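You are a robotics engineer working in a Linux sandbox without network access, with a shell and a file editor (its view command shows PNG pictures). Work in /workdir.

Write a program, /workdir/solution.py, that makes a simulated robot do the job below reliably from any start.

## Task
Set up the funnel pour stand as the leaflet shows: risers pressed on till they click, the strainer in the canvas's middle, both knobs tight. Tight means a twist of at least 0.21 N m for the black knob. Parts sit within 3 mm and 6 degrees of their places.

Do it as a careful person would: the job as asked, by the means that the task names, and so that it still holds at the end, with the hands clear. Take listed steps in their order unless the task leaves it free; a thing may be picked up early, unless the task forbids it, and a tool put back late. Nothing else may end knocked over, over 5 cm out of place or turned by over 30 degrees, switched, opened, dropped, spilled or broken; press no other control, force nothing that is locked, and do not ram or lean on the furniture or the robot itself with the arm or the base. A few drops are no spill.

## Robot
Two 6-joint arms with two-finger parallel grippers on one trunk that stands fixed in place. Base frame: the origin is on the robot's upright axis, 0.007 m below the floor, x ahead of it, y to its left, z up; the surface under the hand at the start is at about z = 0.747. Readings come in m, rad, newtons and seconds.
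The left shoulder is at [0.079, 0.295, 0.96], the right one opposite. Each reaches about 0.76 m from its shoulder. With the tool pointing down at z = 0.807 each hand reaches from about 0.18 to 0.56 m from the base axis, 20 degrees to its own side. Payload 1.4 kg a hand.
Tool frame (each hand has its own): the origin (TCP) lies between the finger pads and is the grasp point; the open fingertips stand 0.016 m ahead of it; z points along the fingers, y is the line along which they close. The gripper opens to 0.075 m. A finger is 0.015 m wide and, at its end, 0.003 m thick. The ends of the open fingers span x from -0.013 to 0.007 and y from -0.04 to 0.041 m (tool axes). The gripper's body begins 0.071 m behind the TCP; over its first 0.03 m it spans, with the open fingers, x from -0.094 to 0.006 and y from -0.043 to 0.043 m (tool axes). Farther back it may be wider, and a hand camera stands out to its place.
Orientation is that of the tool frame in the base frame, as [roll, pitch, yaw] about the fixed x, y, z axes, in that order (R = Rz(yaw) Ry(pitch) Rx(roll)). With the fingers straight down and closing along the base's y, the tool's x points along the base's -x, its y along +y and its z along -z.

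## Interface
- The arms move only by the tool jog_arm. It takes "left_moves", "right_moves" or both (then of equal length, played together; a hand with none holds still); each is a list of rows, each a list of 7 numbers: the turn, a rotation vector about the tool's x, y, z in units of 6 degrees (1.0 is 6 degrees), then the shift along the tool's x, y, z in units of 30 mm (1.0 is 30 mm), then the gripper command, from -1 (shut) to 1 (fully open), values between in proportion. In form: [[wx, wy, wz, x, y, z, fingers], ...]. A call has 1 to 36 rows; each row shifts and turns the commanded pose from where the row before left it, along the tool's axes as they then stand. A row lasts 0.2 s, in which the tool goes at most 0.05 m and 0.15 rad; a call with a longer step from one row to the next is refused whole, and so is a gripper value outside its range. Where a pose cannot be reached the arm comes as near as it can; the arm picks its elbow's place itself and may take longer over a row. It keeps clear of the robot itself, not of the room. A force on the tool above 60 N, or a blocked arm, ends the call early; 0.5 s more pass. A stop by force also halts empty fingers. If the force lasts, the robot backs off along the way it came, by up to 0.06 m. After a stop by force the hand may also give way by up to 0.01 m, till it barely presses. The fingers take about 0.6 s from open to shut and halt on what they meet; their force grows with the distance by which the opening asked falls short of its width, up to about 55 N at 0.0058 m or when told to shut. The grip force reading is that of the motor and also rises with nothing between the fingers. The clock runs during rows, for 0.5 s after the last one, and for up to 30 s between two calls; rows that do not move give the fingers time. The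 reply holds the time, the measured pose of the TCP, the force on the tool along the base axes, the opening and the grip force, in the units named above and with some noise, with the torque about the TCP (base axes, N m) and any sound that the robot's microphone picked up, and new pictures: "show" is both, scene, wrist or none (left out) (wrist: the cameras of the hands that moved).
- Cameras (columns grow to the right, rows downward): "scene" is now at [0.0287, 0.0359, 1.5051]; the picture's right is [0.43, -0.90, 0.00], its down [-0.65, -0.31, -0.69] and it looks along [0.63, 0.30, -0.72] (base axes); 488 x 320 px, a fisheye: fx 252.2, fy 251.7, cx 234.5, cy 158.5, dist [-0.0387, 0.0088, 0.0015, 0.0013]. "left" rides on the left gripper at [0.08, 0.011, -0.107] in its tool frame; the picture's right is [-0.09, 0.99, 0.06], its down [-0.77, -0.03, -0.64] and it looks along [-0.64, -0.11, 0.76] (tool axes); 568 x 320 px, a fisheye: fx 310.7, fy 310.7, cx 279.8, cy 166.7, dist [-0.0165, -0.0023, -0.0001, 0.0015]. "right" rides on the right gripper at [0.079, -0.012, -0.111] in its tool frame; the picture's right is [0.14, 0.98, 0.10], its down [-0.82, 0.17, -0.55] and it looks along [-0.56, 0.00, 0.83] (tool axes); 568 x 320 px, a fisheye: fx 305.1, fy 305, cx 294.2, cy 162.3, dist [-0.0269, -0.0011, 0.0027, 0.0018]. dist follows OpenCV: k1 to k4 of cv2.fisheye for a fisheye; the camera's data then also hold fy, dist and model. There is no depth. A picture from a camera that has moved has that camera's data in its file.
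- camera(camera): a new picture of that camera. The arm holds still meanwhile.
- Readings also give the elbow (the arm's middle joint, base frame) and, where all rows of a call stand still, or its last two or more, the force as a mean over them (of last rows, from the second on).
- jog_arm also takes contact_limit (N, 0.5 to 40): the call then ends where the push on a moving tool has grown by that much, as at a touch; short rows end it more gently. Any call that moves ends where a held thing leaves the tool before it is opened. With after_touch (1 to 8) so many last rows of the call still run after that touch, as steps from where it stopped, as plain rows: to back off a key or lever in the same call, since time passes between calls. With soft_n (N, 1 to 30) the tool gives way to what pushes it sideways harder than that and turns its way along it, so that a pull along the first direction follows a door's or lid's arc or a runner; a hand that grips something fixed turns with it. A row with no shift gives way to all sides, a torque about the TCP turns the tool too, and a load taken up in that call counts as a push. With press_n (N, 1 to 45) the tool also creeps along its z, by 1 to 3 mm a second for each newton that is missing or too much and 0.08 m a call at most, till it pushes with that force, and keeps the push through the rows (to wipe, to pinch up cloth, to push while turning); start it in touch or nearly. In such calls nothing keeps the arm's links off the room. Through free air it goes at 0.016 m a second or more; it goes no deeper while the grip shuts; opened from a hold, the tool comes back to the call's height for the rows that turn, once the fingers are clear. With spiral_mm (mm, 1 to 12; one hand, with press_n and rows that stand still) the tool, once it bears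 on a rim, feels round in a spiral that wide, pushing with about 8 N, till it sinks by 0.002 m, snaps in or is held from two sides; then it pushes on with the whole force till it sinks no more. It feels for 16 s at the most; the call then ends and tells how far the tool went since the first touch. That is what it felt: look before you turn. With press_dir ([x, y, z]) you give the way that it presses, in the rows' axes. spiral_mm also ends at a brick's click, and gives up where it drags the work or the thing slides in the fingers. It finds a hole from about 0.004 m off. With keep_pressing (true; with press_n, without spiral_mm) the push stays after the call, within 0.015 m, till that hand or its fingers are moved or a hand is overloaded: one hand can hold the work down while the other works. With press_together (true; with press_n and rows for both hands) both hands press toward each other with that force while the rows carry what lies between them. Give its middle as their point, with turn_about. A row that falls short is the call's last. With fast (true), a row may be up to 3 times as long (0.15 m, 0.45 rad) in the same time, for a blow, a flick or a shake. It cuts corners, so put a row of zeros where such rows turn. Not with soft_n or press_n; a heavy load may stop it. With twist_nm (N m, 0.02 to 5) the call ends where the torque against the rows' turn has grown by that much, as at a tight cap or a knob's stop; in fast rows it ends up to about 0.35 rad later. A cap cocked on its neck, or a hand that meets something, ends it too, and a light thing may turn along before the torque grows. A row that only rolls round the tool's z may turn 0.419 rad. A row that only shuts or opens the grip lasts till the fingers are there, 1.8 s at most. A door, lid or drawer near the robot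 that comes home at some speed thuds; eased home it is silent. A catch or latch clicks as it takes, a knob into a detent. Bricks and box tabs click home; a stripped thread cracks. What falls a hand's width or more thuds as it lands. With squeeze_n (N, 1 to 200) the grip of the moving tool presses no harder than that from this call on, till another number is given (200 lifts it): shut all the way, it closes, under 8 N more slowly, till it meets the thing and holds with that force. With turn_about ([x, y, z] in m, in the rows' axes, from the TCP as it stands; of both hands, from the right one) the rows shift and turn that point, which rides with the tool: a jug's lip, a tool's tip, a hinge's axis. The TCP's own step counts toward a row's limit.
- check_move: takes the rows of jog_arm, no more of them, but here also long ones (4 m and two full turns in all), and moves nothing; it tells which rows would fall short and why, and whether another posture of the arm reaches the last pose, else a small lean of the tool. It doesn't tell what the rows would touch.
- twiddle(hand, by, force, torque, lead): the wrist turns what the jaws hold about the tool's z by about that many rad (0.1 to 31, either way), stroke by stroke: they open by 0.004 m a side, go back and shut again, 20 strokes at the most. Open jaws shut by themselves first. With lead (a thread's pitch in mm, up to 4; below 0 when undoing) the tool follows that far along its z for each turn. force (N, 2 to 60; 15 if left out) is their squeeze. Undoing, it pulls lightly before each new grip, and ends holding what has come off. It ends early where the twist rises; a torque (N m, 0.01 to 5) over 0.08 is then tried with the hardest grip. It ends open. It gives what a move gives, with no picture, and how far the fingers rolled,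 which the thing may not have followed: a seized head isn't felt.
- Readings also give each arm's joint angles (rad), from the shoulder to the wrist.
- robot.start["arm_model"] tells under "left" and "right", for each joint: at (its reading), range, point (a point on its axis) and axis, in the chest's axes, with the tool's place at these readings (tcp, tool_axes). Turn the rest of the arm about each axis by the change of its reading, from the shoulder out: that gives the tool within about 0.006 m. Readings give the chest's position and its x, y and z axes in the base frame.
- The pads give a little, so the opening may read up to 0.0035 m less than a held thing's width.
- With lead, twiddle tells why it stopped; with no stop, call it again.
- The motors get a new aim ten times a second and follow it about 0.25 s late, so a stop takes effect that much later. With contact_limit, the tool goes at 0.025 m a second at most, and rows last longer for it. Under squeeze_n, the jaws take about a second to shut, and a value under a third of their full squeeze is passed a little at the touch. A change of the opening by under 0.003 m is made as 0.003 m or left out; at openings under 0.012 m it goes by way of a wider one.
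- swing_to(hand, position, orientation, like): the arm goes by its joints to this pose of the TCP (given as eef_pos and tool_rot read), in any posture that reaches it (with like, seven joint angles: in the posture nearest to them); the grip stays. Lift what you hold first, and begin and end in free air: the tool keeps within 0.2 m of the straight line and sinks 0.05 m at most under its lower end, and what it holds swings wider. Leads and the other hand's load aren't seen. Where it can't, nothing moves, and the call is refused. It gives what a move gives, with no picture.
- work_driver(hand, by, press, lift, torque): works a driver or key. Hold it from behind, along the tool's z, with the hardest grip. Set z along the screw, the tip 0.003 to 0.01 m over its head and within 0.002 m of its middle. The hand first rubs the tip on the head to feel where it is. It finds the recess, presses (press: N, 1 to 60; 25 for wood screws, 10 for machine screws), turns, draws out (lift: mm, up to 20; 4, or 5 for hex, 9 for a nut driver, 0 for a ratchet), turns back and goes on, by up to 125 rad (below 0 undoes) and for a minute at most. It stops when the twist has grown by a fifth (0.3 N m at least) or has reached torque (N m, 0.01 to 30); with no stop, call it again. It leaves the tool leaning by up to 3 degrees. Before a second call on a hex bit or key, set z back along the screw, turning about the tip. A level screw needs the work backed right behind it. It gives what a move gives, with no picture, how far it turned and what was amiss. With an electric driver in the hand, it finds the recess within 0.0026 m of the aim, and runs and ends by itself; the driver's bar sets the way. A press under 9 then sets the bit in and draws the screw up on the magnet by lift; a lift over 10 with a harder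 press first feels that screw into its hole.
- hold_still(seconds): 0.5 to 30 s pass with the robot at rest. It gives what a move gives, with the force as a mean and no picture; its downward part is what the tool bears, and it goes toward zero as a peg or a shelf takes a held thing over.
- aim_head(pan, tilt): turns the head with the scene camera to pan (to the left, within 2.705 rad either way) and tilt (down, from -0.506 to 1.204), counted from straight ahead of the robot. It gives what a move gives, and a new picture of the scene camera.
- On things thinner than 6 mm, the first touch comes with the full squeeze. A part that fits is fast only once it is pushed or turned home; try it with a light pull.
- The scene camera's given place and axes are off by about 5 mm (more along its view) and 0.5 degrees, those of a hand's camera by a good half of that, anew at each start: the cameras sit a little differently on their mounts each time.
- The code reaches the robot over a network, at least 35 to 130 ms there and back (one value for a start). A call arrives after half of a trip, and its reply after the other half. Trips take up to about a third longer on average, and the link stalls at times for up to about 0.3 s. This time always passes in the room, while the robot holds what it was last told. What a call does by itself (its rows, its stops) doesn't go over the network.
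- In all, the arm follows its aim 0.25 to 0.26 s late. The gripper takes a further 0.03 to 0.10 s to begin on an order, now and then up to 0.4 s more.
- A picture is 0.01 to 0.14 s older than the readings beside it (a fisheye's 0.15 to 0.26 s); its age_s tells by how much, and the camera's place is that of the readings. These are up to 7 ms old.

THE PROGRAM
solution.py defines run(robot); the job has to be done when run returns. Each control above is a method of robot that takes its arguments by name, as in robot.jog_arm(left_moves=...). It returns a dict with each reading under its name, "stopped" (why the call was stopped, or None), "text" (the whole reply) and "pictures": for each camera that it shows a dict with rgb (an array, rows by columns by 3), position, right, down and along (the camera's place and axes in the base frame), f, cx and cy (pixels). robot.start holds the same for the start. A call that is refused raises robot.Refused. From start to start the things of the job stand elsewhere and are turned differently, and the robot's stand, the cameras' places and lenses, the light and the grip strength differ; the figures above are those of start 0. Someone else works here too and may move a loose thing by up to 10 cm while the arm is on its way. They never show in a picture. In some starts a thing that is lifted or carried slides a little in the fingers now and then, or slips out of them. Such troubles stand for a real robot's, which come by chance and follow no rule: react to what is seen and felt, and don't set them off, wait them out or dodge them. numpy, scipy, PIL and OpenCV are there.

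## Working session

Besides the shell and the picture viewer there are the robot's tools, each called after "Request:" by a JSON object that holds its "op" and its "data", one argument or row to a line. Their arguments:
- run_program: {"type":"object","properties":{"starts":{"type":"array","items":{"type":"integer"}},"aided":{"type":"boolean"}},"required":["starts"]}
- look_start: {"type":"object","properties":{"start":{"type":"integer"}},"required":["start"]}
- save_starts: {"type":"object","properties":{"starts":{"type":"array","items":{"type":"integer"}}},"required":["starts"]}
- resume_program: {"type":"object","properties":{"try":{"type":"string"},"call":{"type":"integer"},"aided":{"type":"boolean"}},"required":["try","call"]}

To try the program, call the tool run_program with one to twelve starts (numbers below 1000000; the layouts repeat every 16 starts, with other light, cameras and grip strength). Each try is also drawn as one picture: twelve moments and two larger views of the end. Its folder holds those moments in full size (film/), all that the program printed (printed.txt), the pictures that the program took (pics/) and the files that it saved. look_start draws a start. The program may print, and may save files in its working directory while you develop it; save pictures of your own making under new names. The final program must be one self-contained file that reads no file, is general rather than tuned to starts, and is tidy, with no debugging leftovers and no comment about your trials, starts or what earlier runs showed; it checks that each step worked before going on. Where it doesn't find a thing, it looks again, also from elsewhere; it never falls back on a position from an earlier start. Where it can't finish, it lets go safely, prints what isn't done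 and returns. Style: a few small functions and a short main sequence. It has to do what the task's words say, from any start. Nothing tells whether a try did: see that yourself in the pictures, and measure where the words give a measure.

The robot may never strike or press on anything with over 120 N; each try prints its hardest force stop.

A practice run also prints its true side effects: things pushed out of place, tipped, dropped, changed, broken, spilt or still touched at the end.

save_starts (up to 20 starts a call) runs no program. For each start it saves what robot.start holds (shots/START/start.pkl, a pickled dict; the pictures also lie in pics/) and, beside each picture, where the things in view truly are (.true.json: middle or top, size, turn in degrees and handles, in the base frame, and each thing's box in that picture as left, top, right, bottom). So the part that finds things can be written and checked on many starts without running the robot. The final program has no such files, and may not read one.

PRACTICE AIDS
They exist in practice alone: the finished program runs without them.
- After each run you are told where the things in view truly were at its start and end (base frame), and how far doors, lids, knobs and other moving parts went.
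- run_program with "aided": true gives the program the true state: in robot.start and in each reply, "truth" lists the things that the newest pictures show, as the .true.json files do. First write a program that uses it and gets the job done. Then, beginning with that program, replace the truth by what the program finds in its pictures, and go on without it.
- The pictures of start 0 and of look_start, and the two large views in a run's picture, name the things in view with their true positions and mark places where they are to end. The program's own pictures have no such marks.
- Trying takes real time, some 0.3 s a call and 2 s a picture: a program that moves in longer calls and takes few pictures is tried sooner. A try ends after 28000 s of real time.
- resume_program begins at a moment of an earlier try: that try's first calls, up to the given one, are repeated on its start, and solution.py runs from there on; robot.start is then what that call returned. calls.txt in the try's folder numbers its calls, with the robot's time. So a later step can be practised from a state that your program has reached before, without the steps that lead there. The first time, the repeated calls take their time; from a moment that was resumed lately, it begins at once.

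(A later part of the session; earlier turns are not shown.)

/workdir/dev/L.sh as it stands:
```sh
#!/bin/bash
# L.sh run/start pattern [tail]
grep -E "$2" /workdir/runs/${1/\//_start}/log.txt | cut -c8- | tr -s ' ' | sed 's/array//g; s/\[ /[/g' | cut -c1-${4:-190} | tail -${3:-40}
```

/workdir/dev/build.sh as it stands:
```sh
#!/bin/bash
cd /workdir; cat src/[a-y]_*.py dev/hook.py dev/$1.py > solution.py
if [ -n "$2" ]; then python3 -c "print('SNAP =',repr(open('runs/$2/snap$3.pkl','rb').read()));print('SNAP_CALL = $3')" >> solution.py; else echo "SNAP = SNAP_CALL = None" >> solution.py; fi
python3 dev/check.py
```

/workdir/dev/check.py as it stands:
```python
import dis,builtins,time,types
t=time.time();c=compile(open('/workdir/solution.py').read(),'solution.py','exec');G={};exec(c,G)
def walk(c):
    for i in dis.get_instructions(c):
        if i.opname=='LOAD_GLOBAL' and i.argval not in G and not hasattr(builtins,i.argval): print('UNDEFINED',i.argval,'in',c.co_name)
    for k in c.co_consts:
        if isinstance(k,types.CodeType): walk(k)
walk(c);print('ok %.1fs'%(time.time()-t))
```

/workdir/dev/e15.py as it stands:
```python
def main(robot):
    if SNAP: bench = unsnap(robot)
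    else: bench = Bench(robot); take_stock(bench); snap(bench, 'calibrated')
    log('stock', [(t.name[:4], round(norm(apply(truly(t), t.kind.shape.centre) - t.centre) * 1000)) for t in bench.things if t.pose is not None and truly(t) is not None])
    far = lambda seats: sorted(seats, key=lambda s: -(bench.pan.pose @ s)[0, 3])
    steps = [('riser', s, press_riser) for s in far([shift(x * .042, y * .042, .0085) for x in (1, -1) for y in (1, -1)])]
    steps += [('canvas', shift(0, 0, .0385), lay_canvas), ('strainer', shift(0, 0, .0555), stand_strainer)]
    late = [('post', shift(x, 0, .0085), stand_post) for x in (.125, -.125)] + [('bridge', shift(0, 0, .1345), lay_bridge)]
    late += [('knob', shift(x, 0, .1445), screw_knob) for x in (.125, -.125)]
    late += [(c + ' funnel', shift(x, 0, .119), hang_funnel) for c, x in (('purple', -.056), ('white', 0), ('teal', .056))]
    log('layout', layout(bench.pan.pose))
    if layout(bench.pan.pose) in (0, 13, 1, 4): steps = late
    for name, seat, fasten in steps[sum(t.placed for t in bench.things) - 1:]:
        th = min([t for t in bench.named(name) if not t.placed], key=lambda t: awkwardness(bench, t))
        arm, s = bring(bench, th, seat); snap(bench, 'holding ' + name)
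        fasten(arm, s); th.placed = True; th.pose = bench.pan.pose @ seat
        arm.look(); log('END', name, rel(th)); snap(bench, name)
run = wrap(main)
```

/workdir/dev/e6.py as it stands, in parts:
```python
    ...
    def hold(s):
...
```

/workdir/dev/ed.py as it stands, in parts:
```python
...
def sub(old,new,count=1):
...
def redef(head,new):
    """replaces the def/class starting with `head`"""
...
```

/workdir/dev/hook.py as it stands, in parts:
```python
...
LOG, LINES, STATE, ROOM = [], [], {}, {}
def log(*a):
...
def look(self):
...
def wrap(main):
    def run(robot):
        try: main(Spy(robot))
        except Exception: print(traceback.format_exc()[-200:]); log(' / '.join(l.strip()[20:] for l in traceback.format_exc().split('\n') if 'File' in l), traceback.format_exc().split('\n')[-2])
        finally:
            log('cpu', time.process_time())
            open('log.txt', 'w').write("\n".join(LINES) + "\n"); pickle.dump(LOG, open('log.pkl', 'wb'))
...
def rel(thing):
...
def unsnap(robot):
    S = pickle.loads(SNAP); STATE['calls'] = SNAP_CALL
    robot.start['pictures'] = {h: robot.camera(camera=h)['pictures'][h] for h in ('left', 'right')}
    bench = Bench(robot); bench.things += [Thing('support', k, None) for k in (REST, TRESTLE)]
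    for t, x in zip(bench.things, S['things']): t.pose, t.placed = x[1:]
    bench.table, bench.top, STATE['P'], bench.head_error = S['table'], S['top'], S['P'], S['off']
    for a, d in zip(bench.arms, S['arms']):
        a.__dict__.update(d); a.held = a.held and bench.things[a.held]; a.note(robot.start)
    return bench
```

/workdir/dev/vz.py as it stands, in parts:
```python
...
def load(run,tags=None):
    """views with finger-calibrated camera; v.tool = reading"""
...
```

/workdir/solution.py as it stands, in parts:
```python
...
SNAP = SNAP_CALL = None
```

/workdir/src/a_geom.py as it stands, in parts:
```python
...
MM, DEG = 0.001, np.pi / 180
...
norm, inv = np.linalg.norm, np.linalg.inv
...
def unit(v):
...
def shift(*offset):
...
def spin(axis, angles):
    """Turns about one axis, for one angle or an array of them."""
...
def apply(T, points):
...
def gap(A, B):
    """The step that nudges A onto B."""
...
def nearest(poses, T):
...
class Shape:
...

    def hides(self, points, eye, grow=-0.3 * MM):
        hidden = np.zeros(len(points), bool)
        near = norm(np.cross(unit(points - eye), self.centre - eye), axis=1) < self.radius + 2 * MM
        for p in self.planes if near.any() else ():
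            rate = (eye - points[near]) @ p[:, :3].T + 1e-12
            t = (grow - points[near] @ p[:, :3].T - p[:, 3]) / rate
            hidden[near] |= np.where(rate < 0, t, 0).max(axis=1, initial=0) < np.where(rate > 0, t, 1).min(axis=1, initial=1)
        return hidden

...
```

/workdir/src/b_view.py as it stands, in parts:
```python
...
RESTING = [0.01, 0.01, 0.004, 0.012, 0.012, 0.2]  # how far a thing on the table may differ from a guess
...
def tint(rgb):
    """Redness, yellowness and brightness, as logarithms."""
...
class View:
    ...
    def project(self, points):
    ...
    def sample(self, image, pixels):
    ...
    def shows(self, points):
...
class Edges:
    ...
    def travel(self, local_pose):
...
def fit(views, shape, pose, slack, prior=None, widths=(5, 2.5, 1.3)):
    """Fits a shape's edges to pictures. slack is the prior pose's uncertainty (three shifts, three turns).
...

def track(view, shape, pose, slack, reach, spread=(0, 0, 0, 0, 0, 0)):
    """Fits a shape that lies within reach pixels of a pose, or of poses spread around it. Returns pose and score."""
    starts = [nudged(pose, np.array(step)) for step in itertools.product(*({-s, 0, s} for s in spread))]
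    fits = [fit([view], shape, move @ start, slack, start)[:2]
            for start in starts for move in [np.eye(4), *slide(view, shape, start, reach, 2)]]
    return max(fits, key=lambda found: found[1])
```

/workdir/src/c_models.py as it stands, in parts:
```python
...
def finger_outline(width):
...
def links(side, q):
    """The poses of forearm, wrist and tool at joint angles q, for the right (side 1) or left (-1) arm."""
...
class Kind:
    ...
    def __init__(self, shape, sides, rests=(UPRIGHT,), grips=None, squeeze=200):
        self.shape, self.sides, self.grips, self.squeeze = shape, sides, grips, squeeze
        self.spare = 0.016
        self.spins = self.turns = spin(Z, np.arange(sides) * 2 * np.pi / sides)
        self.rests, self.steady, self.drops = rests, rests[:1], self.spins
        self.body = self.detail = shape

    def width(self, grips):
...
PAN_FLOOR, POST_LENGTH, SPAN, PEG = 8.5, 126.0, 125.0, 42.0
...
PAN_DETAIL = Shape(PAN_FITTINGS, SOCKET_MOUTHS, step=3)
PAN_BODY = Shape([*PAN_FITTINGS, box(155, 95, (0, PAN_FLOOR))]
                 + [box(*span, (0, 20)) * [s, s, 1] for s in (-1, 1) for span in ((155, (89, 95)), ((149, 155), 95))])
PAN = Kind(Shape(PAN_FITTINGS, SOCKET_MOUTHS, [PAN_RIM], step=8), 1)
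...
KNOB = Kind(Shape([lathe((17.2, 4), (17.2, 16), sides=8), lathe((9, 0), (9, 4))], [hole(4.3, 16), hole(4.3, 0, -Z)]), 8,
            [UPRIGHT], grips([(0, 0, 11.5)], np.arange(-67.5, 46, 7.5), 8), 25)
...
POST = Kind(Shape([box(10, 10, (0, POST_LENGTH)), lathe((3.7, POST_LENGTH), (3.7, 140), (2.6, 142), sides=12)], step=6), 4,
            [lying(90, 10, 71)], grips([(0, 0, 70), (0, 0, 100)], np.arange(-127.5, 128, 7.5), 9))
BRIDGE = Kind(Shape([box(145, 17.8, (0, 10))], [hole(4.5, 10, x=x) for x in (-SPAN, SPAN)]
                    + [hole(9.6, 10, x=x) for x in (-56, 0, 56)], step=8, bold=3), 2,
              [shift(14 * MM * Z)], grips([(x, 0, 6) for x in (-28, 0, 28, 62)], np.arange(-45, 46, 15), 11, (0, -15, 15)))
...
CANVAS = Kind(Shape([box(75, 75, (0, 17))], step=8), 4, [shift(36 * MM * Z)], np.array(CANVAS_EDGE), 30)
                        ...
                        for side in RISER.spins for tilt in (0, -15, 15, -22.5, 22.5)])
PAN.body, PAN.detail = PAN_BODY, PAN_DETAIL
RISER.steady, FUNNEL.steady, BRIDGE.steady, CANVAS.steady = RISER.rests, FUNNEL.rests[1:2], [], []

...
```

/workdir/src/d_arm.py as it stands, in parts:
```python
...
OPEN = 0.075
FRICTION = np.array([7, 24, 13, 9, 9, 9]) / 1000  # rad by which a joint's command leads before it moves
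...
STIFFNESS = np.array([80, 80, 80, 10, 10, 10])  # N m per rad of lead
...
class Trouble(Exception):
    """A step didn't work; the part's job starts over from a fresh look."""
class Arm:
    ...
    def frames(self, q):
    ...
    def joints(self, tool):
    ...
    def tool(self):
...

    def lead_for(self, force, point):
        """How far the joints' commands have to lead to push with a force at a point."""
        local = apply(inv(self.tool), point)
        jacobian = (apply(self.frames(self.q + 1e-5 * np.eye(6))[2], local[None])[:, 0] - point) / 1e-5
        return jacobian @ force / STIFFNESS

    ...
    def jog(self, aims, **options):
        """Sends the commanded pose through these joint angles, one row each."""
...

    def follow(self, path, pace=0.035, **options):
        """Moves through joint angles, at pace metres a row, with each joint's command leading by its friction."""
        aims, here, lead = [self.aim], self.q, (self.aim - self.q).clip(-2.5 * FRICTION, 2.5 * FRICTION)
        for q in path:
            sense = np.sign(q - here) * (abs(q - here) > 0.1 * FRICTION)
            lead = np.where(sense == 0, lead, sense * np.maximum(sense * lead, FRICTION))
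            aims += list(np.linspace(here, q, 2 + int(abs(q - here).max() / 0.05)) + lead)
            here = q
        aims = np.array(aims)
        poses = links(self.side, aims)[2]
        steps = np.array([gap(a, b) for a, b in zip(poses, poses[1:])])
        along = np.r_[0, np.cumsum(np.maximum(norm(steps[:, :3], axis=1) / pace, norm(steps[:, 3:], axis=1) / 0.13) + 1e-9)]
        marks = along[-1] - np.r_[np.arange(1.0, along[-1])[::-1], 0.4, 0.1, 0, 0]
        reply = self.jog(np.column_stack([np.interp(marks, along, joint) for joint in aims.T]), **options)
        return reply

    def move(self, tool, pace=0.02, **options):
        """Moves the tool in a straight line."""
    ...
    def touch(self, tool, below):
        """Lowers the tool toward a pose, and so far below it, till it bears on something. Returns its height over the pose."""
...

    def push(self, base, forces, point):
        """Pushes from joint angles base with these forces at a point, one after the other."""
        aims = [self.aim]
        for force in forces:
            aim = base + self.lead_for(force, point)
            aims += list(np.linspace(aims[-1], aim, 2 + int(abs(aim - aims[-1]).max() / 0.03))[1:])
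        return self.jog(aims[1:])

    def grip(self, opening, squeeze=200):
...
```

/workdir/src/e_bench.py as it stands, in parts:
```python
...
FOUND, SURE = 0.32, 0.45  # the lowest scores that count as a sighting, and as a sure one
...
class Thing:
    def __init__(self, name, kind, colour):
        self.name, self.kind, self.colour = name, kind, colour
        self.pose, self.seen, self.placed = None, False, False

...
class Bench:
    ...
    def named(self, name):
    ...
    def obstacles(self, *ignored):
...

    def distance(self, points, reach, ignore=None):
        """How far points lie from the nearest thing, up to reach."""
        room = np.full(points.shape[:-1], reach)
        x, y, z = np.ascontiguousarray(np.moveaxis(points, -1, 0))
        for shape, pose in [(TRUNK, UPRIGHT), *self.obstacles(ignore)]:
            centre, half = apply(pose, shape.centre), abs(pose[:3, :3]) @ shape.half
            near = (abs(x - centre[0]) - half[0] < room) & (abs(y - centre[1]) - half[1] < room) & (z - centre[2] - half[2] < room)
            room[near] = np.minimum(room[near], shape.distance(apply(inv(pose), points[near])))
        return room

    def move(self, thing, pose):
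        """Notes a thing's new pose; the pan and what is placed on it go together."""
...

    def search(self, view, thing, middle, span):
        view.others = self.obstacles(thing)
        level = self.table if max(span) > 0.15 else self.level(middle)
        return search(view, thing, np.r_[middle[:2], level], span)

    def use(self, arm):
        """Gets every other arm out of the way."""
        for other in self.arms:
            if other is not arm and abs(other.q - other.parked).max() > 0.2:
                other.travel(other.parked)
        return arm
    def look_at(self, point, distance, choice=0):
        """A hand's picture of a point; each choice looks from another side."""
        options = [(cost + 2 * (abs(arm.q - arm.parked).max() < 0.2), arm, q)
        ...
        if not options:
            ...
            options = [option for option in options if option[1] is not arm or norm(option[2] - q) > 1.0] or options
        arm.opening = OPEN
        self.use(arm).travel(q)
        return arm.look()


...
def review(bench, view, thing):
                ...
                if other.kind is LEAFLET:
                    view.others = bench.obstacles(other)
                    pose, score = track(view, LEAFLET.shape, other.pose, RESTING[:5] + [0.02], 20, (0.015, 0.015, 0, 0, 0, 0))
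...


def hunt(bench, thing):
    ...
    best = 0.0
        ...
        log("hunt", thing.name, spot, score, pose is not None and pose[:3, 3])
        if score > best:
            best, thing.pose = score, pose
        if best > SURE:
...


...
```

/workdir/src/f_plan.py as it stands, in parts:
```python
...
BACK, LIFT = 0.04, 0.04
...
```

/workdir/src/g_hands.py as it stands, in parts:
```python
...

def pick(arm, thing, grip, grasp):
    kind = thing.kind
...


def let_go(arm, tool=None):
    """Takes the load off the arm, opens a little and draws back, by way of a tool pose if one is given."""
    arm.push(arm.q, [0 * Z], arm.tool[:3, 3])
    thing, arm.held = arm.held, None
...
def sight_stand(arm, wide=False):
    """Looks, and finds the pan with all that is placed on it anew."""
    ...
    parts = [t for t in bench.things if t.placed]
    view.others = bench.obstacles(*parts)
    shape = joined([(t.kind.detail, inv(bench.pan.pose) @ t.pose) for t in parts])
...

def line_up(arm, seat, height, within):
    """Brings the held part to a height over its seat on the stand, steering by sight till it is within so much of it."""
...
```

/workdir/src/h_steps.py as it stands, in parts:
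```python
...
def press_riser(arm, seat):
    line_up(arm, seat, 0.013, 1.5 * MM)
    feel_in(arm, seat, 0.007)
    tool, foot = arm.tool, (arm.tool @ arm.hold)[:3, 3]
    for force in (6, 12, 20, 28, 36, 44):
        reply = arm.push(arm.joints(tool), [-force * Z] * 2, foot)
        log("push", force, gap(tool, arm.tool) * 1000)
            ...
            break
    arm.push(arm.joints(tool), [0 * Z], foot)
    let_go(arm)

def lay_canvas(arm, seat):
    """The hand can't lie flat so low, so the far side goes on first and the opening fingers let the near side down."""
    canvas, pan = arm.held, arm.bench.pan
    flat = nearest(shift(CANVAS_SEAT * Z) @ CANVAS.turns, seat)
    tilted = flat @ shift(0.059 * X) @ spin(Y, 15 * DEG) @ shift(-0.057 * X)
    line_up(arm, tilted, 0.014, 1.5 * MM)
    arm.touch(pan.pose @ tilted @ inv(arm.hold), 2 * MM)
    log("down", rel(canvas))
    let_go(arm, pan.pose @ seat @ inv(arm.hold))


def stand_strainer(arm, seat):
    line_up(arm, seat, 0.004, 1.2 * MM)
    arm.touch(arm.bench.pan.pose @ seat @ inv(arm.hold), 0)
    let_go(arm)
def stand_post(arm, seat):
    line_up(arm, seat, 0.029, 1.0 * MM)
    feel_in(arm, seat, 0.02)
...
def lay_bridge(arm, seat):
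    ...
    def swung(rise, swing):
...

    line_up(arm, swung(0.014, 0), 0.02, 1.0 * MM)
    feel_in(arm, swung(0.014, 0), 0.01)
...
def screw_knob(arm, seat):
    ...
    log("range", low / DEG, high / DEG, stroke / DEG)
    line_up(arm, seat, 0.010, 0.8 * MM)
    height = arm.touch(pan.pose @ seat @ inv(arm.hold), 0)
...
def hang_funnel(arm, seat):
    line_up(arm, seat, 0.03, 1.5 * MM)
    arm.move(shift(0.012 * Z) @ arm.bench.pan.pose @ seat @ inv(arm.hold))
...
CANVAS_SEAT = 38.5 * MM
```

```bash
cd /workdir && cat > /tmp/e.py <<'EOF'
exec(open('/workdir/dev/ed.py').read())
# payload and leads
sub("self.spare = 0.016\n","self.spare, self.weight = 0.016, 0.0\n")
sub("PAN.body, PAN.detail = PAN_BODY, PAN_DETAIL","PAN.body, PAN.detail = PAN_BODY, PAN_DETAIL\nPOST.weight, BRIDGE.weight, CANVAS.weight = 1.2, 0.6, 0.6")
redef("    def follow(",'''
    def follow(self, path, pace=0.035, **options):
        """Moves through joint angles, at pace metres a row, with each joint's command leading by its friction and load."""
        aims, here = [self.aim], self.q
        lead = (self.aim - self.q - self.sag(self.q)).clip(-FRICTION - 0.03, FRICTION + 0.03)
        for q in path:
            sense = np.sign(q - here) * (abs(q - here) > 0.1 * FRICTION)
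            lead += sense * np.maximum(FRICTION - sense * lead, 0) * np.where(sense * lead > 0.5 * FRICTION, 0.4, 1)
            aims += [q + lead + self.sag(q) for q in np.linspace(here, q, 2 + int(abs(q - here).max() / 0.05))]
            here = q
        aims = np.array(aims)
        poses = links(self.side, aims)[2]
        steps = np.array([gap(a, b) for a, b in zip(poses, poses[1:])])
        along = np.r_[0, np.cumsum(np.maximum(norm(steps[:, :3], axis=1) / pace, norm(steps[:, 3:], axis=1) / min(0.13, 10 * pace)) + 1e-9)]
        marks = along[-1] - np.r_[np.arange(1.0, along[-1])[::-1], 0.4, 0.1, 0, 0]
        return self.jog(np.column_stack([np.interp(marks, along, joint) for joint in aims.T]), **options)
''')
redef("    def lead_for(",'''
    def lead_for(self, q, force, point):
        """How far the joints' commands have to lead to push with a force at a point (in the tool's frame)."""
        places = apply(self.frames(q + 1e-5 * np.eye(7, 6))[2], point[None])[:, 0]
        return (places[:6] - places[6]) / 1e-5 @ force / STIFFNESS

    def sag(self, q):
        if not self.held:
            return 0.0
        return self.lead_for(q, self.held.kind.weight * Z, apply(self.hold, self.held.kind.shape.centre))
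''')
redef("    def push(",'''
    def push(self, base, force):
        """Pushes the held part with a force, from joint angles base."""
        aim = base + self.lead_for(base, force, self.hold[:3, 3])
        return self.jog([*np.linspace(self.aim, aim, 2 + int(abs(aim - self.aim).max() / 0.03))[1:], aim])
''')
sub("reply = arm.push(arm.joints(tool), [-force * Z] * 2, foot)","reply = arm.push(arm.joints(tool), -force * Z)")
sub("arm.push(arm.joints(tool), [0 * Z], foot)","arm.push(arm.joints(tool), 0 * Z)")
sub("tool, foot = arm.tool, (arm.tool @ arm.hold)[:3, 3]","tool = arm.tool")
sub("arm.push(arm.q, [0 * Z], arm.tool[:3, 3])","arm.push(arm.q, 0 * Z)")
# what hides what
sub('''    def distance(self, points, reach, ignore=None):''','''    def cover(self, *ignored):
        return self.obstacles(*ignored, *self.named("support"))

    def distance(self, points, reach, ignore=None):''')
sub("view.others = bench.obstacles(other)","view.others = bench.cover(other)")
sub("view.others = bench.obstacles(*parts)","view.others = bench.cover(*parts)")
redef("    def search(self",'''
    def search(self, view, thing, middle, span):
        view.others = self.cover(thing)
        level = self.table if max(span) > 0.15 else self.level(middle)
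        score, pose = search(view, thing, np.r_[middle[:2], level], span)
        if pose is not None:
            pose = stud_first(view, thing, pose)
            pose[2, 3] += max(level - thing.kind.shape.bottom(pose), 0)
        return score, pose
''')
sub('''    def hides(self, points''','''    def bottom(self, pose):
        return apply(pose, self.corners)[:, 2].min()

    def hides(self, points''')
sub('''def track(view''','''def stud_first(view, thing, pose):
    """Turns a post's pose end for end where the picture shows its stud at the other end."""
    def evidence(pose):
        stud = apply(pose, np.outer([0.133, 0.136, 0.139], Z))
        sight, before = unit(view.pose[:3, 3] - stud[1]), 0 if thing.pose is None else 0.04 * thing.pose[:3, 2] @ pose[:3, 2]
        if not (view.shows(stud).all() and -0.55 < sight @ pose[:3, 2] < 0.85):
            return before
        across = np.outer([-0.008, 0, 0.008], unit(np.cross(sight, pose[:3, 2])))
        left, middle, right = tint(view.sample(view.rgb, view.project(stud + across[:, None]))).mean(axis=1) * [2, 1.5, 1]
        return before + min(norm(middle - left), norm(middle - right)) - 0.22

    return max(pose, pose @ shift(POST_LENGTH * MM * Z) @ spin(X, np.pi), key=evidence) if thing.kind is POST else pose


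def track(view''')
sub('''        if score > best:
            best, thing.pose = score, pose''','''        if score > best:
            best, thing.pose = max((best, thing.pose), (score - 0.05 * (norm(pose[:3, 3] - last) > 0.15), pose), key=lambda found: found[0])''')
sub('''        arm.opening = OPEN
        self.use(arm).travel(q)''','''        arm.opening = arm.opening if arm.held else OPEN
        self.use(arm).travel(q)''')
sub("self.pose, self.seen, self.placed = None, False, False","self.pose, self.seen, self.placed, self.perched = None, False, False, False")
redef("def pick(",'''
def refit(arm, thing, slack, reach):
    view = arm.look()
    view.others = arm.bench.cover(thing)
    pose, score = track(view, thing.kind.shape, thing.pose, slack, reach)
    log("refit", thing.name, score, gap(thing.pose, pose) * 1000)
    if score < FOUND:
        raise Trouble("the %s isn't where it was seen" % thing.name)
    thing.pose = stud_first(view, thing, pose)
    if thing.pose is not pose:
        raise Trouble("the post lies the other way round")


def pick(arm, thing, grip, grasp):
    """Closes in on a thing by sight and lifts it. For a low grip the fingertips first feel for the table."""
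    kind = thing.kind
    thing.pose, thing.perched = nearest(thing.pose @ kind.turns, grasp @ inv(grip)), False
    approach = inv(thing.pose) @ grasp
    arm.opening = min(kind.width(grip) + kind.spare, OPEN)
    clearance = finger_outline(arm.opening).bottom(grasp) - kind.shape.bottom(thing.pose)
    low = clearance < 7 * MM and kind.shape.bottom(thing.pose) < arm.bench.table + 0.01
    arm.bench.use(arm).travel(arm.joints(grasp @ shift(-BACK * Z)))
    for reach, steps in (40, (0.034, 0.028)), (12, (0.018, 0.01)):
        refit(arm, thing, RESTING, reach)
        for back in steps:
            arm.move(thing.pose @ approach @ shift(-back * Z))
    if low:
        arm.touch(thing.pose @ approach, clearance + 0.015)
        rise = finger_outline(arm.opening).bottom(arm.tool) - kind.shape.bottom(thing.pose)
        log("table", rise * 1000, (finger_outline(arm.opening).bottom(arm.tool) - arm.bench.table) * 1000)
        thing.pose = shift(rise * Z) @ thing.pose
        arm.move(shift(6 * MM * Z) @ thing.pose @ approach)
        refit(arm, thing, np.multiply(RESTING, [1, 1, 0.1, 1, 1, 1]), 12)
    for back in (3 * MM, 0):
        arm.move(thing.pose @ approach @ shift(-back * Z))
    log("at grasp", gap(thing.pose @ approach, arm.tool) * 1000)
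    arm.grip(0, kind.squeeze)
    log("gripped", kind.width(grip), arm.width)
    if abs(arm.width - kind.width(grip)) > 0.007:
        raise Trouble("the fingers missed the %s" % thing.name)
    arm.held, arm.hold = thing, inv(grip)
    arm.move(shift(LIFT * Z) @ thing.pose @ approach)
''')
redef("def line_up(",'''
def line_up(arm, seat, height):
    """Brings the held part to a height over its seat on the stand, steering by sight."""
    pan = arm.bench.pan
    arm.travel(arm.joints(shift((height + 0.02) * Z) @ pan.pose @ seat @ inv(arm.hold)))
    for attempt in range(5):
        sight_stand(arm, attempt == 0)
        miss = gap(pan.pose @ seat, arm.held.pose)
        log("line", miss * 1000, rel(arm.held))
        if attempt and norm(miss[:2]) < 0.003 + attempt * MM and miss[2] < height + 0.008:
            return
        above = height + min(norm(miss[:2]), 0.02) * (norm(miss[:2]) > 0.008)
        for extra in (4 * MM, 0):
            arm.move(shift((above + extra) * Z) @ pan.pose @ seat @ inv(arm.hold))
    raise Trouble("the %s doesn't get over its place" % arm.held.name)


def check_seat(arm, thing, seat):
    """Looks whether a part that was just let go sits in its place."""
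    view = sight_stand(arm)
    view.others = arm.bench.cover(thing)
    place = nearest(arm.bench.pan.pose @ seat @ thing.kind.turns, thing.pose)
    exact = fit([view], thing.kind.shape, place, [0.3 * MM] * 3 + [0.002] * 2 + [0.2 if thing.kind is KNOB else 0.002], widths=(2, 1.3))
    pose, score = track(view, thing.kind.shape, place, [0.01, 0.01, 0.004, 0.05, 0.05, 0.1], 20)
    log("check", thing.name, exact[1], gap(place, exact[0]) * 1000, score, gap(place, pose) * 1000, rel(thing))
''')
sub("line_up(arm, seat, 0.013, 1.5 * MM)","line_up(arm, seat, 0.018)")
sub("line_up(arm, seat, 0.029, 1.0 * MM)","line_up(arm, seat, 0.034)")
sub("line_up(arm, swung(0.014, 0), 0.02, 1.0 * MM)","line_up(arm, swung(0.014, 0), 0.024)")
sub("line_up(arm, seat, 0.010, 0.8 * MM)","line_up(arm, seat, 0.014)")
sub("line_up(arm, seat, 0.03, 1.5 * MM)","line_up(arm, seat, 0.033)")
sub("line_up(arm, seat, 0.004, 1.2 * MM)\n    arm.touch(arm.bench.pan.pose @ seat @ inv(arm.hold), 0)","line_up(arm, seat, 0.01)\n    arm.touch(arm.bench.pan.pose @ seat @ inv(arm.hold), 3 * MM)")
redef("def lay_canvas(",'''
def lay_canvas(arm, seat):
    """The hand can't lie flat so low: the far side is hooked behind the risers' nubs, and the opening fingers let the near side down."""
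    canvas, pan = arm.held, arm.bench.pan
    flat = nearest(shift(CANVAS_SEAT * Z) @ CANVAS.turns, seat)
    tilted = flat @ shift(0.058 * X) @ spin(Y, 15 * DEG) @ shift(-0.057 * X)
    line_up(arm, tilted, 0.018)
    height = arm.touch(pan.pose @ tilted @ inv(arm.hold), 2 * MM)
    log("down", height * 1000, rel(canvas))
    back = pan.pose @ shift(-0.008 * flat[:3, 0])
    arm.move(shift(height * Z) @ back @ tilted @ inv(arm.hold), 0.004)
    log("hooked", rel(canvas))
    let_go(arm, back @ seat @ inv(arm.hold))
''')
EOF
python3 /tmp/e.py; sed -i "s/fasten(arm, s); th.placed = True; th.pose = bench.pan.pose @ seat/fasten(arm, s); check_seat(arm, th, seat); th.placed = True; th.pose = bench.pan.pose @ seat/; s/arm.look(); log('END', name, rel(th)); snap/snap/" dev/e15.py; dev/build.sh e15; grep -H SNAP runs/023*/log.txt | cut -c6- | grep -E "calib|start14|start6" | sed 's/log.txt: *[0-9.]*//' | tr '\n' ';'
```

```text
ok 0.5s
023_start0/ #73 SNAP calibrated;023_start1/ #76 SNAP calibrated;023_start13/ #55 SNAP calibrated;023_start14/ #54 SNAP calibrated;023_start14/ #97 SNAP holding riser;023_start14/ #125 SNAP riser;023_start14/ #186 SNAP holding riser;023_start14/ #217 SNAP riser;023_start14/ #253 SNAP holding riser;023_start14/ #285 SNAP riser;023_start14/ #344 SNAP holding riser;023_start14/ #368 SNAP riser;023_start14/ #381 SNAP holding canvas;023_start14/ #405 SNAP canvas;023_start14/ #417 SNAP holding strainer;023_start14/ #446 SNAP strainer;023_start15/ #78 SNAP calibrated;023_start4/ #50 SNAP calibrated;023_start6/ #56 SNAP calibrated;023_start6/ #97 SNAP holding riser;023_start6/ #124 SNAP riser;023_start6/ #185 SNAP holding riser;023_start6/ #216 SNAP riser;023_start6/ #253 SNAP holding riser;023_start6/ #278 SNAP riser;023_start6/ #325 SNAP holding riser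;023_start6/ #375 SNAP riser;
```

```bash
cd /workdir && cat > dev/build.sh <<'EOF'
#!/bin/bash
# build.sh eN [023/14:368 ...]
cd /workdir; cat src/[a-y]_*.py dev/hook.py dev/$1.py > solution.py; shift
python3 - "$@" >> solution.py <<'PY'
import sys,re
S=[]
for a in sys.argv[1:]:
    run,call=a.split(':');run='runs/'+run.replace('/','_start')
    clock=float(re.search(r'([\d.]+) #%s SNAP'%call,open(run+'/log.txt').read()).group(1))
    S.append((clock,int(call),open(f'{run}/snap{call}.pkl','rb').read()))
print('SNAPS =',S)
PY
python3 dev/check.py
EOF
cat > /tmp/e.py <<'EOF'
exec(open('/workdir/dev/ed.py').read())
sub("    S = pickle.loads(SNAP); STATE['calls'] = SNAP_CALL","    _, STATE['calls'], S = min(SNAPS, key=lambda s: abs(s[0] - robot.start['clock'])); S = pickle.loads(S)")
sub("except Exception: print(traceback.format_exc()[-200:]);","except Exception: print(traceback.format_exc().split('\\n')[-2][:100]);")
EOF
python3 /tmp/e.py; sed -i "s/if SNAP: bench/if robot.start['clock'] > 5: bench/" dev/e15.py; dev/build.sh e15 023/14:368 023/6:375
```

```text
ok 0.6s
```

Request:
{"op": "resume_program", "data": {
  "try": "023_start14",
  "call": 368,
  "aided": true
}}

```text
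start 14: the program ran to its end; ended at 773 s after 44 calls; force stops 0; side effects: none; picture: runs/024_start14/film.png
truly, at the start (base frame, m): drip pan middle [0.458, 0.031, 0.751], turned 76.0 degrees; primed canvas middle [0.51, 0.323, 0.779], turned 79.0 degrees; pink strainer middle [0.395, -0.275, 0.746], turned -174.0 degrees; square post middle [0.284, 0.239, 0.744], turned 70.0 degrees; square post middle [0.392, 0.333, 0.744], turned 83.0 degrees; oak bridge middle [0.281, -0.003, 0.753], turned 99.0 degrees; purple funnel middle [0.636, -0.226, 0.767], turned 1.0 degrees; white funnel middle [0.523, -0.379, 0.767], turned -164.0 degrees; teal funnel middle [0.383, -0.184, 0.767], turned -177.0 degrees; yellow riser middle [0.237, -0.297, 0.749], turned -103.0 degrees; yellow riser middle [0.267, -0.408, 0.749], turned -25.0 degrees; yellow riser middle [0.213, -0.203, 0.749], turned 113.0 degrees; yellow riser middle [0.348, -0.378, 0.749], turned -20.0 degrees; black knob middle [0.213, -0.345, 0.742], turned 131.0 degrees; black knob middle [0.585, -0.33, 0.742], turned -145.0 degrees; wooden trestle middle [0.274, -0.018, 0.741], turned -83.0 degrees
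truly, at the end (base frame, m): drip pan middle [0.458, 0.031, 0.751], turned 76.0 degrees; primed canvas middle [0.448, 0.016, 0.789], turned 76.0 degrees; pink strainer middle [0.395, -0.275, 0.746], turned -174.0 degrees; square post middle [0.284, 0.239, 0.744], turned 70.0 degrees; oak bridge middle [0.281, -0.003, 0.753], turned 99.0 degrees; purple funnel middle [0.636, -0.226, 0.767], turned 1.0 degrees; white funnel middle [0.523, -0.379, 0.767], turned -164.0 degrees; teal funnel middle [0.383, -0.184, 0.767], turned -177.0 degrees; yellow riser middle [0.427, 0.082, 0.762], turned 75.0 degrees; yellow riser middle [0.407, 0.0, 0.762], turned 179.0 degrees; black knob middle [0.213, -0.345, 0.742], turned 131.0 degrees; black knob middle [0.585, -0.33, 0.742], turned -145.0 degrees; wooden trestle middle [0.274, -0.018, 0.741], turned -83.0 degrees; wooden rest middle [0.514, 0.326, 0.759], turned -100.0 degrees; funnel stand middle [0.482, -0.278, 0.752], turned -97.0 degrees; leaflet middle [0.738, 0.04, 0.866], turned -91.0 degrees
<run_path>.Trouble: the stand isn't where it was seen
```

Request:
{"op": "run_program", "data": {
  "starts": [0,4,13],
  "aided": true
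}}

```text
start 0: the program ran to its end; ended at 183 s after 72 calls; force stops 0; side effects: rig post0 is still touched; picture: runs/025_start0/film.png
truly, at the start (base frame, m): drip pan middle [0.502, 0.194, 0.764], turned -89.0 degrees; primed canvas middle [0.49, 0.463, 0.792], turned 92.0 degrees; pink strainer middle [0.385, -0.297, 0.759], turned 6.0 degrees; square post middle [0.297, 0.467, 0.757], turned 98.0 degrees; square post middle [0.368, 0.439, 0.757], turned 109.0 degrees; oak bridge middle [0.304, 0.207, 0.766], turned 100.0 degrees; purple funnel middle [0.641, -0.045, 0.78], turned 94.0 degrees; white funnel middle [0.32, -0.197, 0.78], turned -167.0 degrees; teal funnel middle [0.494, -0.073, 0.761], turned 157.0 degrees; yellow riser middle [0.426, -0.023, 0.762], turned 141.0 degrees; yellow riser middle [0.395, -0.203, 0.762], turned 76.0 degrees; yellow riser middle [0.287, -0.062, 0.762], turned -94.0 degrees; yellow riser middle [0.487, -0.209, 0.762], turned -49.0 degrees; black knob middle [0.3, 0.02, 0.755], turned -145.0 degrees; black knob middle [0.346, -0.016, 0.755], turned 168.0 degrees; wooden trestle middle [0.304, 0.207, 0.754], turned -90.0 degrees
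truly, at the end (base frame, m): drip pan middle [0.502, 0.194, 0.764], turned -89.0 degrees; primed canvas middle [0.49, 0.463, 0.792], turned 92.0 degrees; pink strainer middle [0.385, -0.297, 0.759], turned 6.0 degrees; square post middle [0.503, 0.071, 0.878], turned -89.0 degrees; square post middle [0.368, 0.439, 0.757], turned 109.0 degrees; oak bridge middle [0.304, 0.207, 0.766], turned 100.0 degrees; purple funnel middle [0.641, -0.045, 0.78], turned 94.0 degrees; white funnel middle [0.32, -0.197, 0.78], turned -167.0 degrees; teal funnel middle [0.494, -0.073, 0.761], turned 157.0 degrees; yellow riser middle [0.426, -0.023, 0.762], turned 141.0 degrees; yellow riser middle [0.395, -0.203, 0.762], turned 76.0 degrees; yellow riser middle [0.287, -0.062, 0.762], turned -94.0 degrees; yellow riser middle [0.487, -0.209, 0.762], turned -49.0 degrees; black knob middle [0.3, 0.02, 0.755], turned -145.0 degrees; black knob middle [0.346, -0.016, 0.755], turned 168.0 degrees; funnel stand middle [0.577, -0.124, 0.765], turned -70.0 degrees
<run_path>.Trouble: the stand isn't where it was seen

start 4: the program ran to its end; ended at 292 s after 121 calls; force stops 0; side effects: rig post1 is still touched; picture: runs/025_start4/film.png
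truly, at the start (base frame, m): drip pan middle [0.543, -0.017, 0.75], turned 83.0 degrees; primed canvas middle [0.704, 0.252, 0.778], turned -161.0 degrees; pink strainer middle [0.307, -0.466, 0.746], turned -124.0 degrees; square post middle [0.363, 0.271, 0.743], turned 63.0 degrees; square post middle [0.486, 0.334, 0.743], turned 70.0 degrees; oak bridge middle [0.376, -0.089, 0.752], turned -78.0 degrees; purple funnel middle [0.624, -0.238, 0.766], turned -16.0 degrees; white funnel middle [0.467, -0.29, 0.766], turned 77.0 degrees; teal funnel middle [0.694, -0.446, 0.766], turned -32.0 degrees; yellow riser middle [0.34, -0.362, 0.748], turned -14.0 degrees; yellow riser middle [0.375, -0.471, 0.748], turned 127.0 degrees; yellow riser middle [0.649, -0.344, 0.748], turned -115.0 degrees; yellow riser middle [0.363, -0.271, 0.748], turned -116.0 degrees; black knob middle [0.457, -0.21, 0.741], turned 65.0 degrees; black knob middle [0.42, -0.352, 0.741], turned 145.0 degrees; wooden trestle middle [0.373, -0.072, 0.74], turned -85.0 degrees
truly, at the end (base frame, m): drip pan middle [0.543, -0.017, 0.75], turned 83.0 degrees; primed canvas middle [0.704, 0.252, 0.778], turned -161.0 degrees; pink strainer middle [0.307, -0.466, 0.746], turned -124.0 degrees; square post middle [0.559, 0.107, 0.812], turned -7.0 degrees; square post middle [0.527, -0.148, 0.88], turned -98.0 degrees; oak bridge middle [0.376, -0.089, 0.752], turned -78.0 degrees; purple funnel middle [0.624, -0.238, 0.766], turned -16.0 degrees; white funnel middle [0.467, -0.29, 0.766], turned 77.0 degrees; teal funnel middle [0.694, -0.446, 0.766], turned -32.0 degrees; yellow riser middle [0.34, -0.362, 0.748], turned -14.0 degrees; yellow riser middle [0.375, -0.471, 0.748], turned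 127.0 degrees; yellow riser middle [0.649, -0.344, 0.748], turned -115.0 degrees; yellow riser middle [0.363, -0.271, 0.748], turned -116.0 degrees; black knob middle [0.457, -0.21, 0.741], turned 65.0 degrees; black knob middle [0.42, -0.352, 0.741], turned 145.0 degrees; wooden trestle middle [0.373, -0.072, 0.74], turned -85.0 degrees
truly, parts that move: white box lid flap turns from 90 (shut) to 0 (open) degrees: 0 at the start, 0 to 0 on the way, 0 at the end
<run_path>.Trouble: the stand isn't where it was seen

start 13: the program ran to its end; ended at 250 s after 106 calls; force stops 0; side effects: none; picture: runs/025_start13/film.png
truly, at the start (base frame, m): drip pan middle [0.454, 0.026, 0.753], turned 90.0 degrees; primed canvas middle [0.447, 0.299, 0.781], turned 157.0 degrees; pink strainer middle [0.417, -0.364, 0.748], turned -3.0 degrees; square post middle [0.235, 0.307, 0.746], turned 90.0 degrees; square post middle [0.324, 0.354, 0.746], turned 51.0 degrees; oak bridge middle [0.282, 0.082, 0.755], turned 82.0 degrees; purple funnel middle [0.234, -0.371, 0.769], turned -70.0 degrees; white funnel middle [0.282, -0.45, 0.769], turned -6.0 degrees; teal funnel middle [0.588, -0.267, 0.769], turned 159.0 degrees; yellow riser middle [0.381, -0.259, 0.751], turned 99.0 degrees; yellow riser middle [0.231, -0.295, 0.751], turned 11.0 degrees; yellow riser middle [0.605, -0.168, 0.751], turned -114.0 degrees; yellow riser middle [0.249, -0.199, 0.751], turned 29.0 degrees; black knob middle [0.287, -0.364, 0.744], turned -8.0 degrees; black knob middle [0.296, -0.178, 0.744], turned 123.0 degrees; wooden rest middle [0.456, 0.304, 0.761], turned -106.0 degrees
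truly, at the end (base frame, m): drip pan middle [0.454, 0.026, 0.753], turned 90.0 degrees; primed canvas middle [0.447, 0.299, 0.781], turned 157.0 degrees; pink strainer middle [0.417, -0.364, 0.748], turned -3.0 degrees; square post middle [0.235, 0.307, 0.746], turned 90.0 degrees; square post middle [0.455, 0.151, 0.815], turned -90.0 degrees; oak bridge middle [0.282, 0.082, 0.755], turned 82.0 degrees; purple funnel middle [0.271, -0.301, 0.751], turned -46.0 degrees; white funnel middle [0.282, -0.45, 0.769], turned -6.0 degrees; teal funnel middle [0.588, -0.267, 0.769], turned 159.0 degrees; yellow riser middle [0.381, -0.259, 0.751], turned 99.0 degrees; yellow riser middle [0.23, -0.292, 0.751], turned 96.0 degrees; yellow riser middle [0.605, -0.168, 0.751], turned -114.0 degrees; yellow riser middle [0.249, -0.199, 0.751], turned 29.0 degrees; black knob middle [0.287, -0.364, 0.744], turned -8.0 degrees; black knob middle [0.296, -0.178, 0.744], turned 123.0 degrees; wooden trestle middle [0.296, 0.075, 0.743], turned -90.0 degrees
truly, parts that move: white box lid flap turns from 90 (shut) to 0 (open) degrees: 0 at the start, 0 to 0 on the way, 0 at the end
<run_path>.Trouble: no hand can bring the post to its place
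```

```bash
cd /workdir && dev/L.sh 024/14 "plan|refit|grasp|gripped|line |down|hooked|anchor|hold|check|>|TIGHT" 30 170; for s in 0 4; do echo == $s; dev/L.sh 025/$s "plan|table|grasp|gripped|line |felt|anchor|hold |check|>|TIGHT" 12 170; done; echo == 13; dev/L.sh 025/13 "plan|table|grasp|felt|check|>|TIGHT|purple" 14 170
```

```text
#372 plan canvas take [11.41 10.85] put [11.92 12.12] total 23.621 spot 0 arm 1 grip 14 11.499 [0.89 -0.16 -0.42] [0.88 -0.2 -0.43] [0.41 0.05 0.8 ]
#374 TIGHT 1.742 (1, 0, np.float64(0.011557792718629455))
#376 refit canvas 0.688 [8.22 2.77 -4.41 -16.13 -5.77 -12.09]
#379 refit canvas 0.703 [1.53 1.15 -0.48 -8.12 -2.55 -16.69]
#383 at grasp [0.12 0.31 0.62 -3.54 -1.12 2.27]
#384 gripped 0.017 0.017
#385 SNAP holding canvas
#387 hold 0.628 [0.47 -0.86 -0.22 -0.37 85.54 -0.25]
#387 anchor 0.539 [0.88 -0.3 4.25 -28.01 6.86 1.25]
#387 line [-8.45 -1.66 24.78 32.03 26.75 -95.65] TRUE [-16.5 12.4 80.5] tilt 17 yaw -6
#390 hold 0.605 [-0.12 -0.08 0.05 0.1 4.64 1.16]
#390 anchor 0.540 [-0.59 0.88 -0.73 2.88 2.74 -1.53]
#390 line [0.26 0.34 24.87 4.6 2.46 0.8 ] TRUE [-13.3 3.9 79.5] tilt 15 yaw 0
#393 > jog_arm left hand out of reach, approached as far as the arm can: row 3 (row 3: joint 4 at its end (1 is at the shoulder); short by 0.004 m and 0.017 rad)
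#396 > jog_arm left hand out of reach, approached as far as the arm can: row 2 (row 2: joint 4 at its end (1 is at the shoulder); short by 0.006 m and 0.0 rad)
#398 > jog_arm left hand out of reach, approached as far as the arm can: row 3 (row 3: joint 4 at its end (1 is at the shoulder); short by 0.003 m and 0.017 rad)
#400 > jog_arm left hand out of reach, approached as far as the arm can: row 3 (row 3: joint 4 at its end (1 is at the shoulder); short by 0.003 m and 0.017 rad)
#402 > jog_arm left hand out of reach, approached as far as the arm can: row 3 (row 3: joint 4 at its end (1 is at the shoulder); short by 0.004 m and 0.017 rad)
#404 > jog_arm left hand out of reach, approached as far as the arm can: row 2 (row 2: the arm would meet the robot's body; short by 0.006 m and 0.0 rad)
#405 down 8.211 TRUE [-16.2 3.2 62.5] tilt 16 yaw 0
#406 > jog_arm left hand out of reach, approached as far as the arm can: row 3 (row 3: the arm would meet the robot's body; short by 0.004 m and 0.0 rad)
#407 hooked TRUE [-16.2 3.2 62.5] tilt 16 yaw 0
#412 anchor 0.103 [0.6 0.58 -0.72 -0.09 1.84 10.64]
#412 line 1293, in run / line 1339, in main / line 1120, in check_seat / line 1097, in sight_stand <run_path>.Trouble: the stand isn't where it was seen
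== 0
#55 plan post take [inf 0.13] put [0.42 0.07] total 1.861 spot 0 arm 1 grip 42 0.389 [-0.02 0.26 -0.97] [0.02 -0.96 -0.26] [0.5 0.08 0.86]
#64 table 12.845 2.209
#68 at grasp [-0.35 -0.22 -0.35 0.38 3.66 5.22]
#69 gripped 0.020 0.019
#72 hold 0.460 [-1.59 -0.41 0.86 15.08 -13.03 3.1 ]
#72 anchor 0.000 [0. 0. 0. 0. 0. 0.]
#72 line 1293, in run / line 1339, in main / line 1195, in stand_post / line 1107, in line_up / line 1097, in sight_stand <run_path>.Trouble: the stand isn't where it was
== 4
#84 anchor 0.554 [-0.1 0.05 -0.79 9.04 -5.1 -4.83]
#84 line [-0.93 -0.53 32.37 -7.68 5.54 -0.84] TRUE [125.7 2.3 41. ] tilt 2 yaw 89
#97 felt [0.55 -0.23 0.34 -1.95 -2.39 1.96] TRUE [125.7 2.3 9. ] tilt 3 yaw 90
#101 anchor 0.580 [0.3 -0.68 -0.3 1.22 21.22 -4.66]
#101 check post 0.565 [0.05 0.11 -0.1 0.66 0.07 -0.17] 0.651 [-2.36 1.07 -2.74 8.64 9.6 -13.33] TRUE [125. -0.8 8. ] tilt 0 yaw 90
#103 plan post take [inf 0.11] put [0.02 0.77] total 1.843 spot 0 arm 1 grip 42 0.348 [0.09 0.25 -0.97] [-0.13 -0.96 -0.25] [0.53 -0.13 0.84]
#113 table 13.943 1.946
#117 at grasp [0.24 -1.73 -0.89 -2.29 -0.58 -4.66]
#118 gripped 0.020 0.019
#121 hold 0.471 [-2.39 -0.07 6.87 -1.32 -81.58 -0.13]
#121 anchor 0.000 [0. 0. 0. 0. 0. 0.]
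#121 line 1293, in run / line 1339, in main / line 1195, in stand_post / line 1107, in line_up / line 1097, in sight_stand <run_path>.Trouble: the stand isn't where it wa
== 13
#4 survey purple funnel 0.478 [0.22 -0.37 0.77] [0. 0. 1.]
#38 locate purple funnel 0.234 (([33.25, 44.8 , 0.04]), ([0., 0., -1.]))
#42 locate purple funnel 0.555 (([36.23, 62.53, -17.19]), ([-0.43, -0.85, 0.32]))
#44 locate purple funnel 0.500 (([-1.89, -4.72, -0.02]), ([-0.42, -0.85, 0.32]))
#58 review purple funnel 0.543 [-0.73 3.38 -0.02]
#61 plan post take [inf 0.] put [0.45 0. ] total 2.518 spot 0 arm 1 grip 60 1.428 [0.31 0.4 -0.86] [-0.01 -0.87 -0.5 ] [0.45 0.16 0.85]
#75 table 1.235 -1.374
#79 at grasp [-6.71 -2.09 0.37 -0.97 25.85 -17.23]
#81 TIGHT 2.413 (1, 1, np.float64(-0.014067992073522951))
#100 felt [1.2 -1.03 -0.78 -17.14 0.92 8.37] TRUE [125. -1. 8.] tilt 0 yaw 0
#104 check post 0.506 [0.15 0.17 -0.13 -1.08 1.32 0.05] 0.535 [-0.95 -0.37 -1.27 -0.89 11.83 -0.15] TRUE [125. -1. 8.] tilt 0 yaw 0
#106 plan post take [inf inf] put [0. 0.26] total inf spot 0 arm 0 grip 0 inf [0.01 -0.61 -0.79] [0.01 0.8 0.6 ] [0.45 -0.1 0.81]
#106 line 1293, in run / line 1338, in main / line 1135, in bring / line 1017, in plan <run_path>.Trouble: no hand can bring the post to its place
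```

```bash
cd /workdir && python3 dev/show.py 3 0.75 0 024/14:379,390,412 025/0:72 025/4:121,101; python3 dev/moved.py 025/13 purple; dev/L.sh 025/13 "^.{7}#(3[3-9]|4[0-2]) " 20 120
```

```text
36 -> 38 purple funnel [ 0.234 -0.371  0.769] [ 0.271 -0.301  0.751] -70.0 -46.0
#34 locate bridge 0.568 (([-5.11, -0.42, -0.38]), ([0. , 0.01, 1. ]))
#36 review funnel stand 0.481 [3.16 -10.66 2.88]
#36 locate strainer 0.568 (([3.72, -11.67, 2.17]), ([-0., 0., 1.]))
#38 review riser 0.434 [-0.63 -11.17 1.27]
#38 locate purple funnel 0.234 (([33.25, 44.8 , 0.04]), ([0., 0., -1.]))
#42 review riser 0.492 [-3.69 5.39 -1.38]
#42 locate purple funnel 0.555 (([36.23, 62.53, -17.19]), ([-0.43, -0.85, 0.32]))
```

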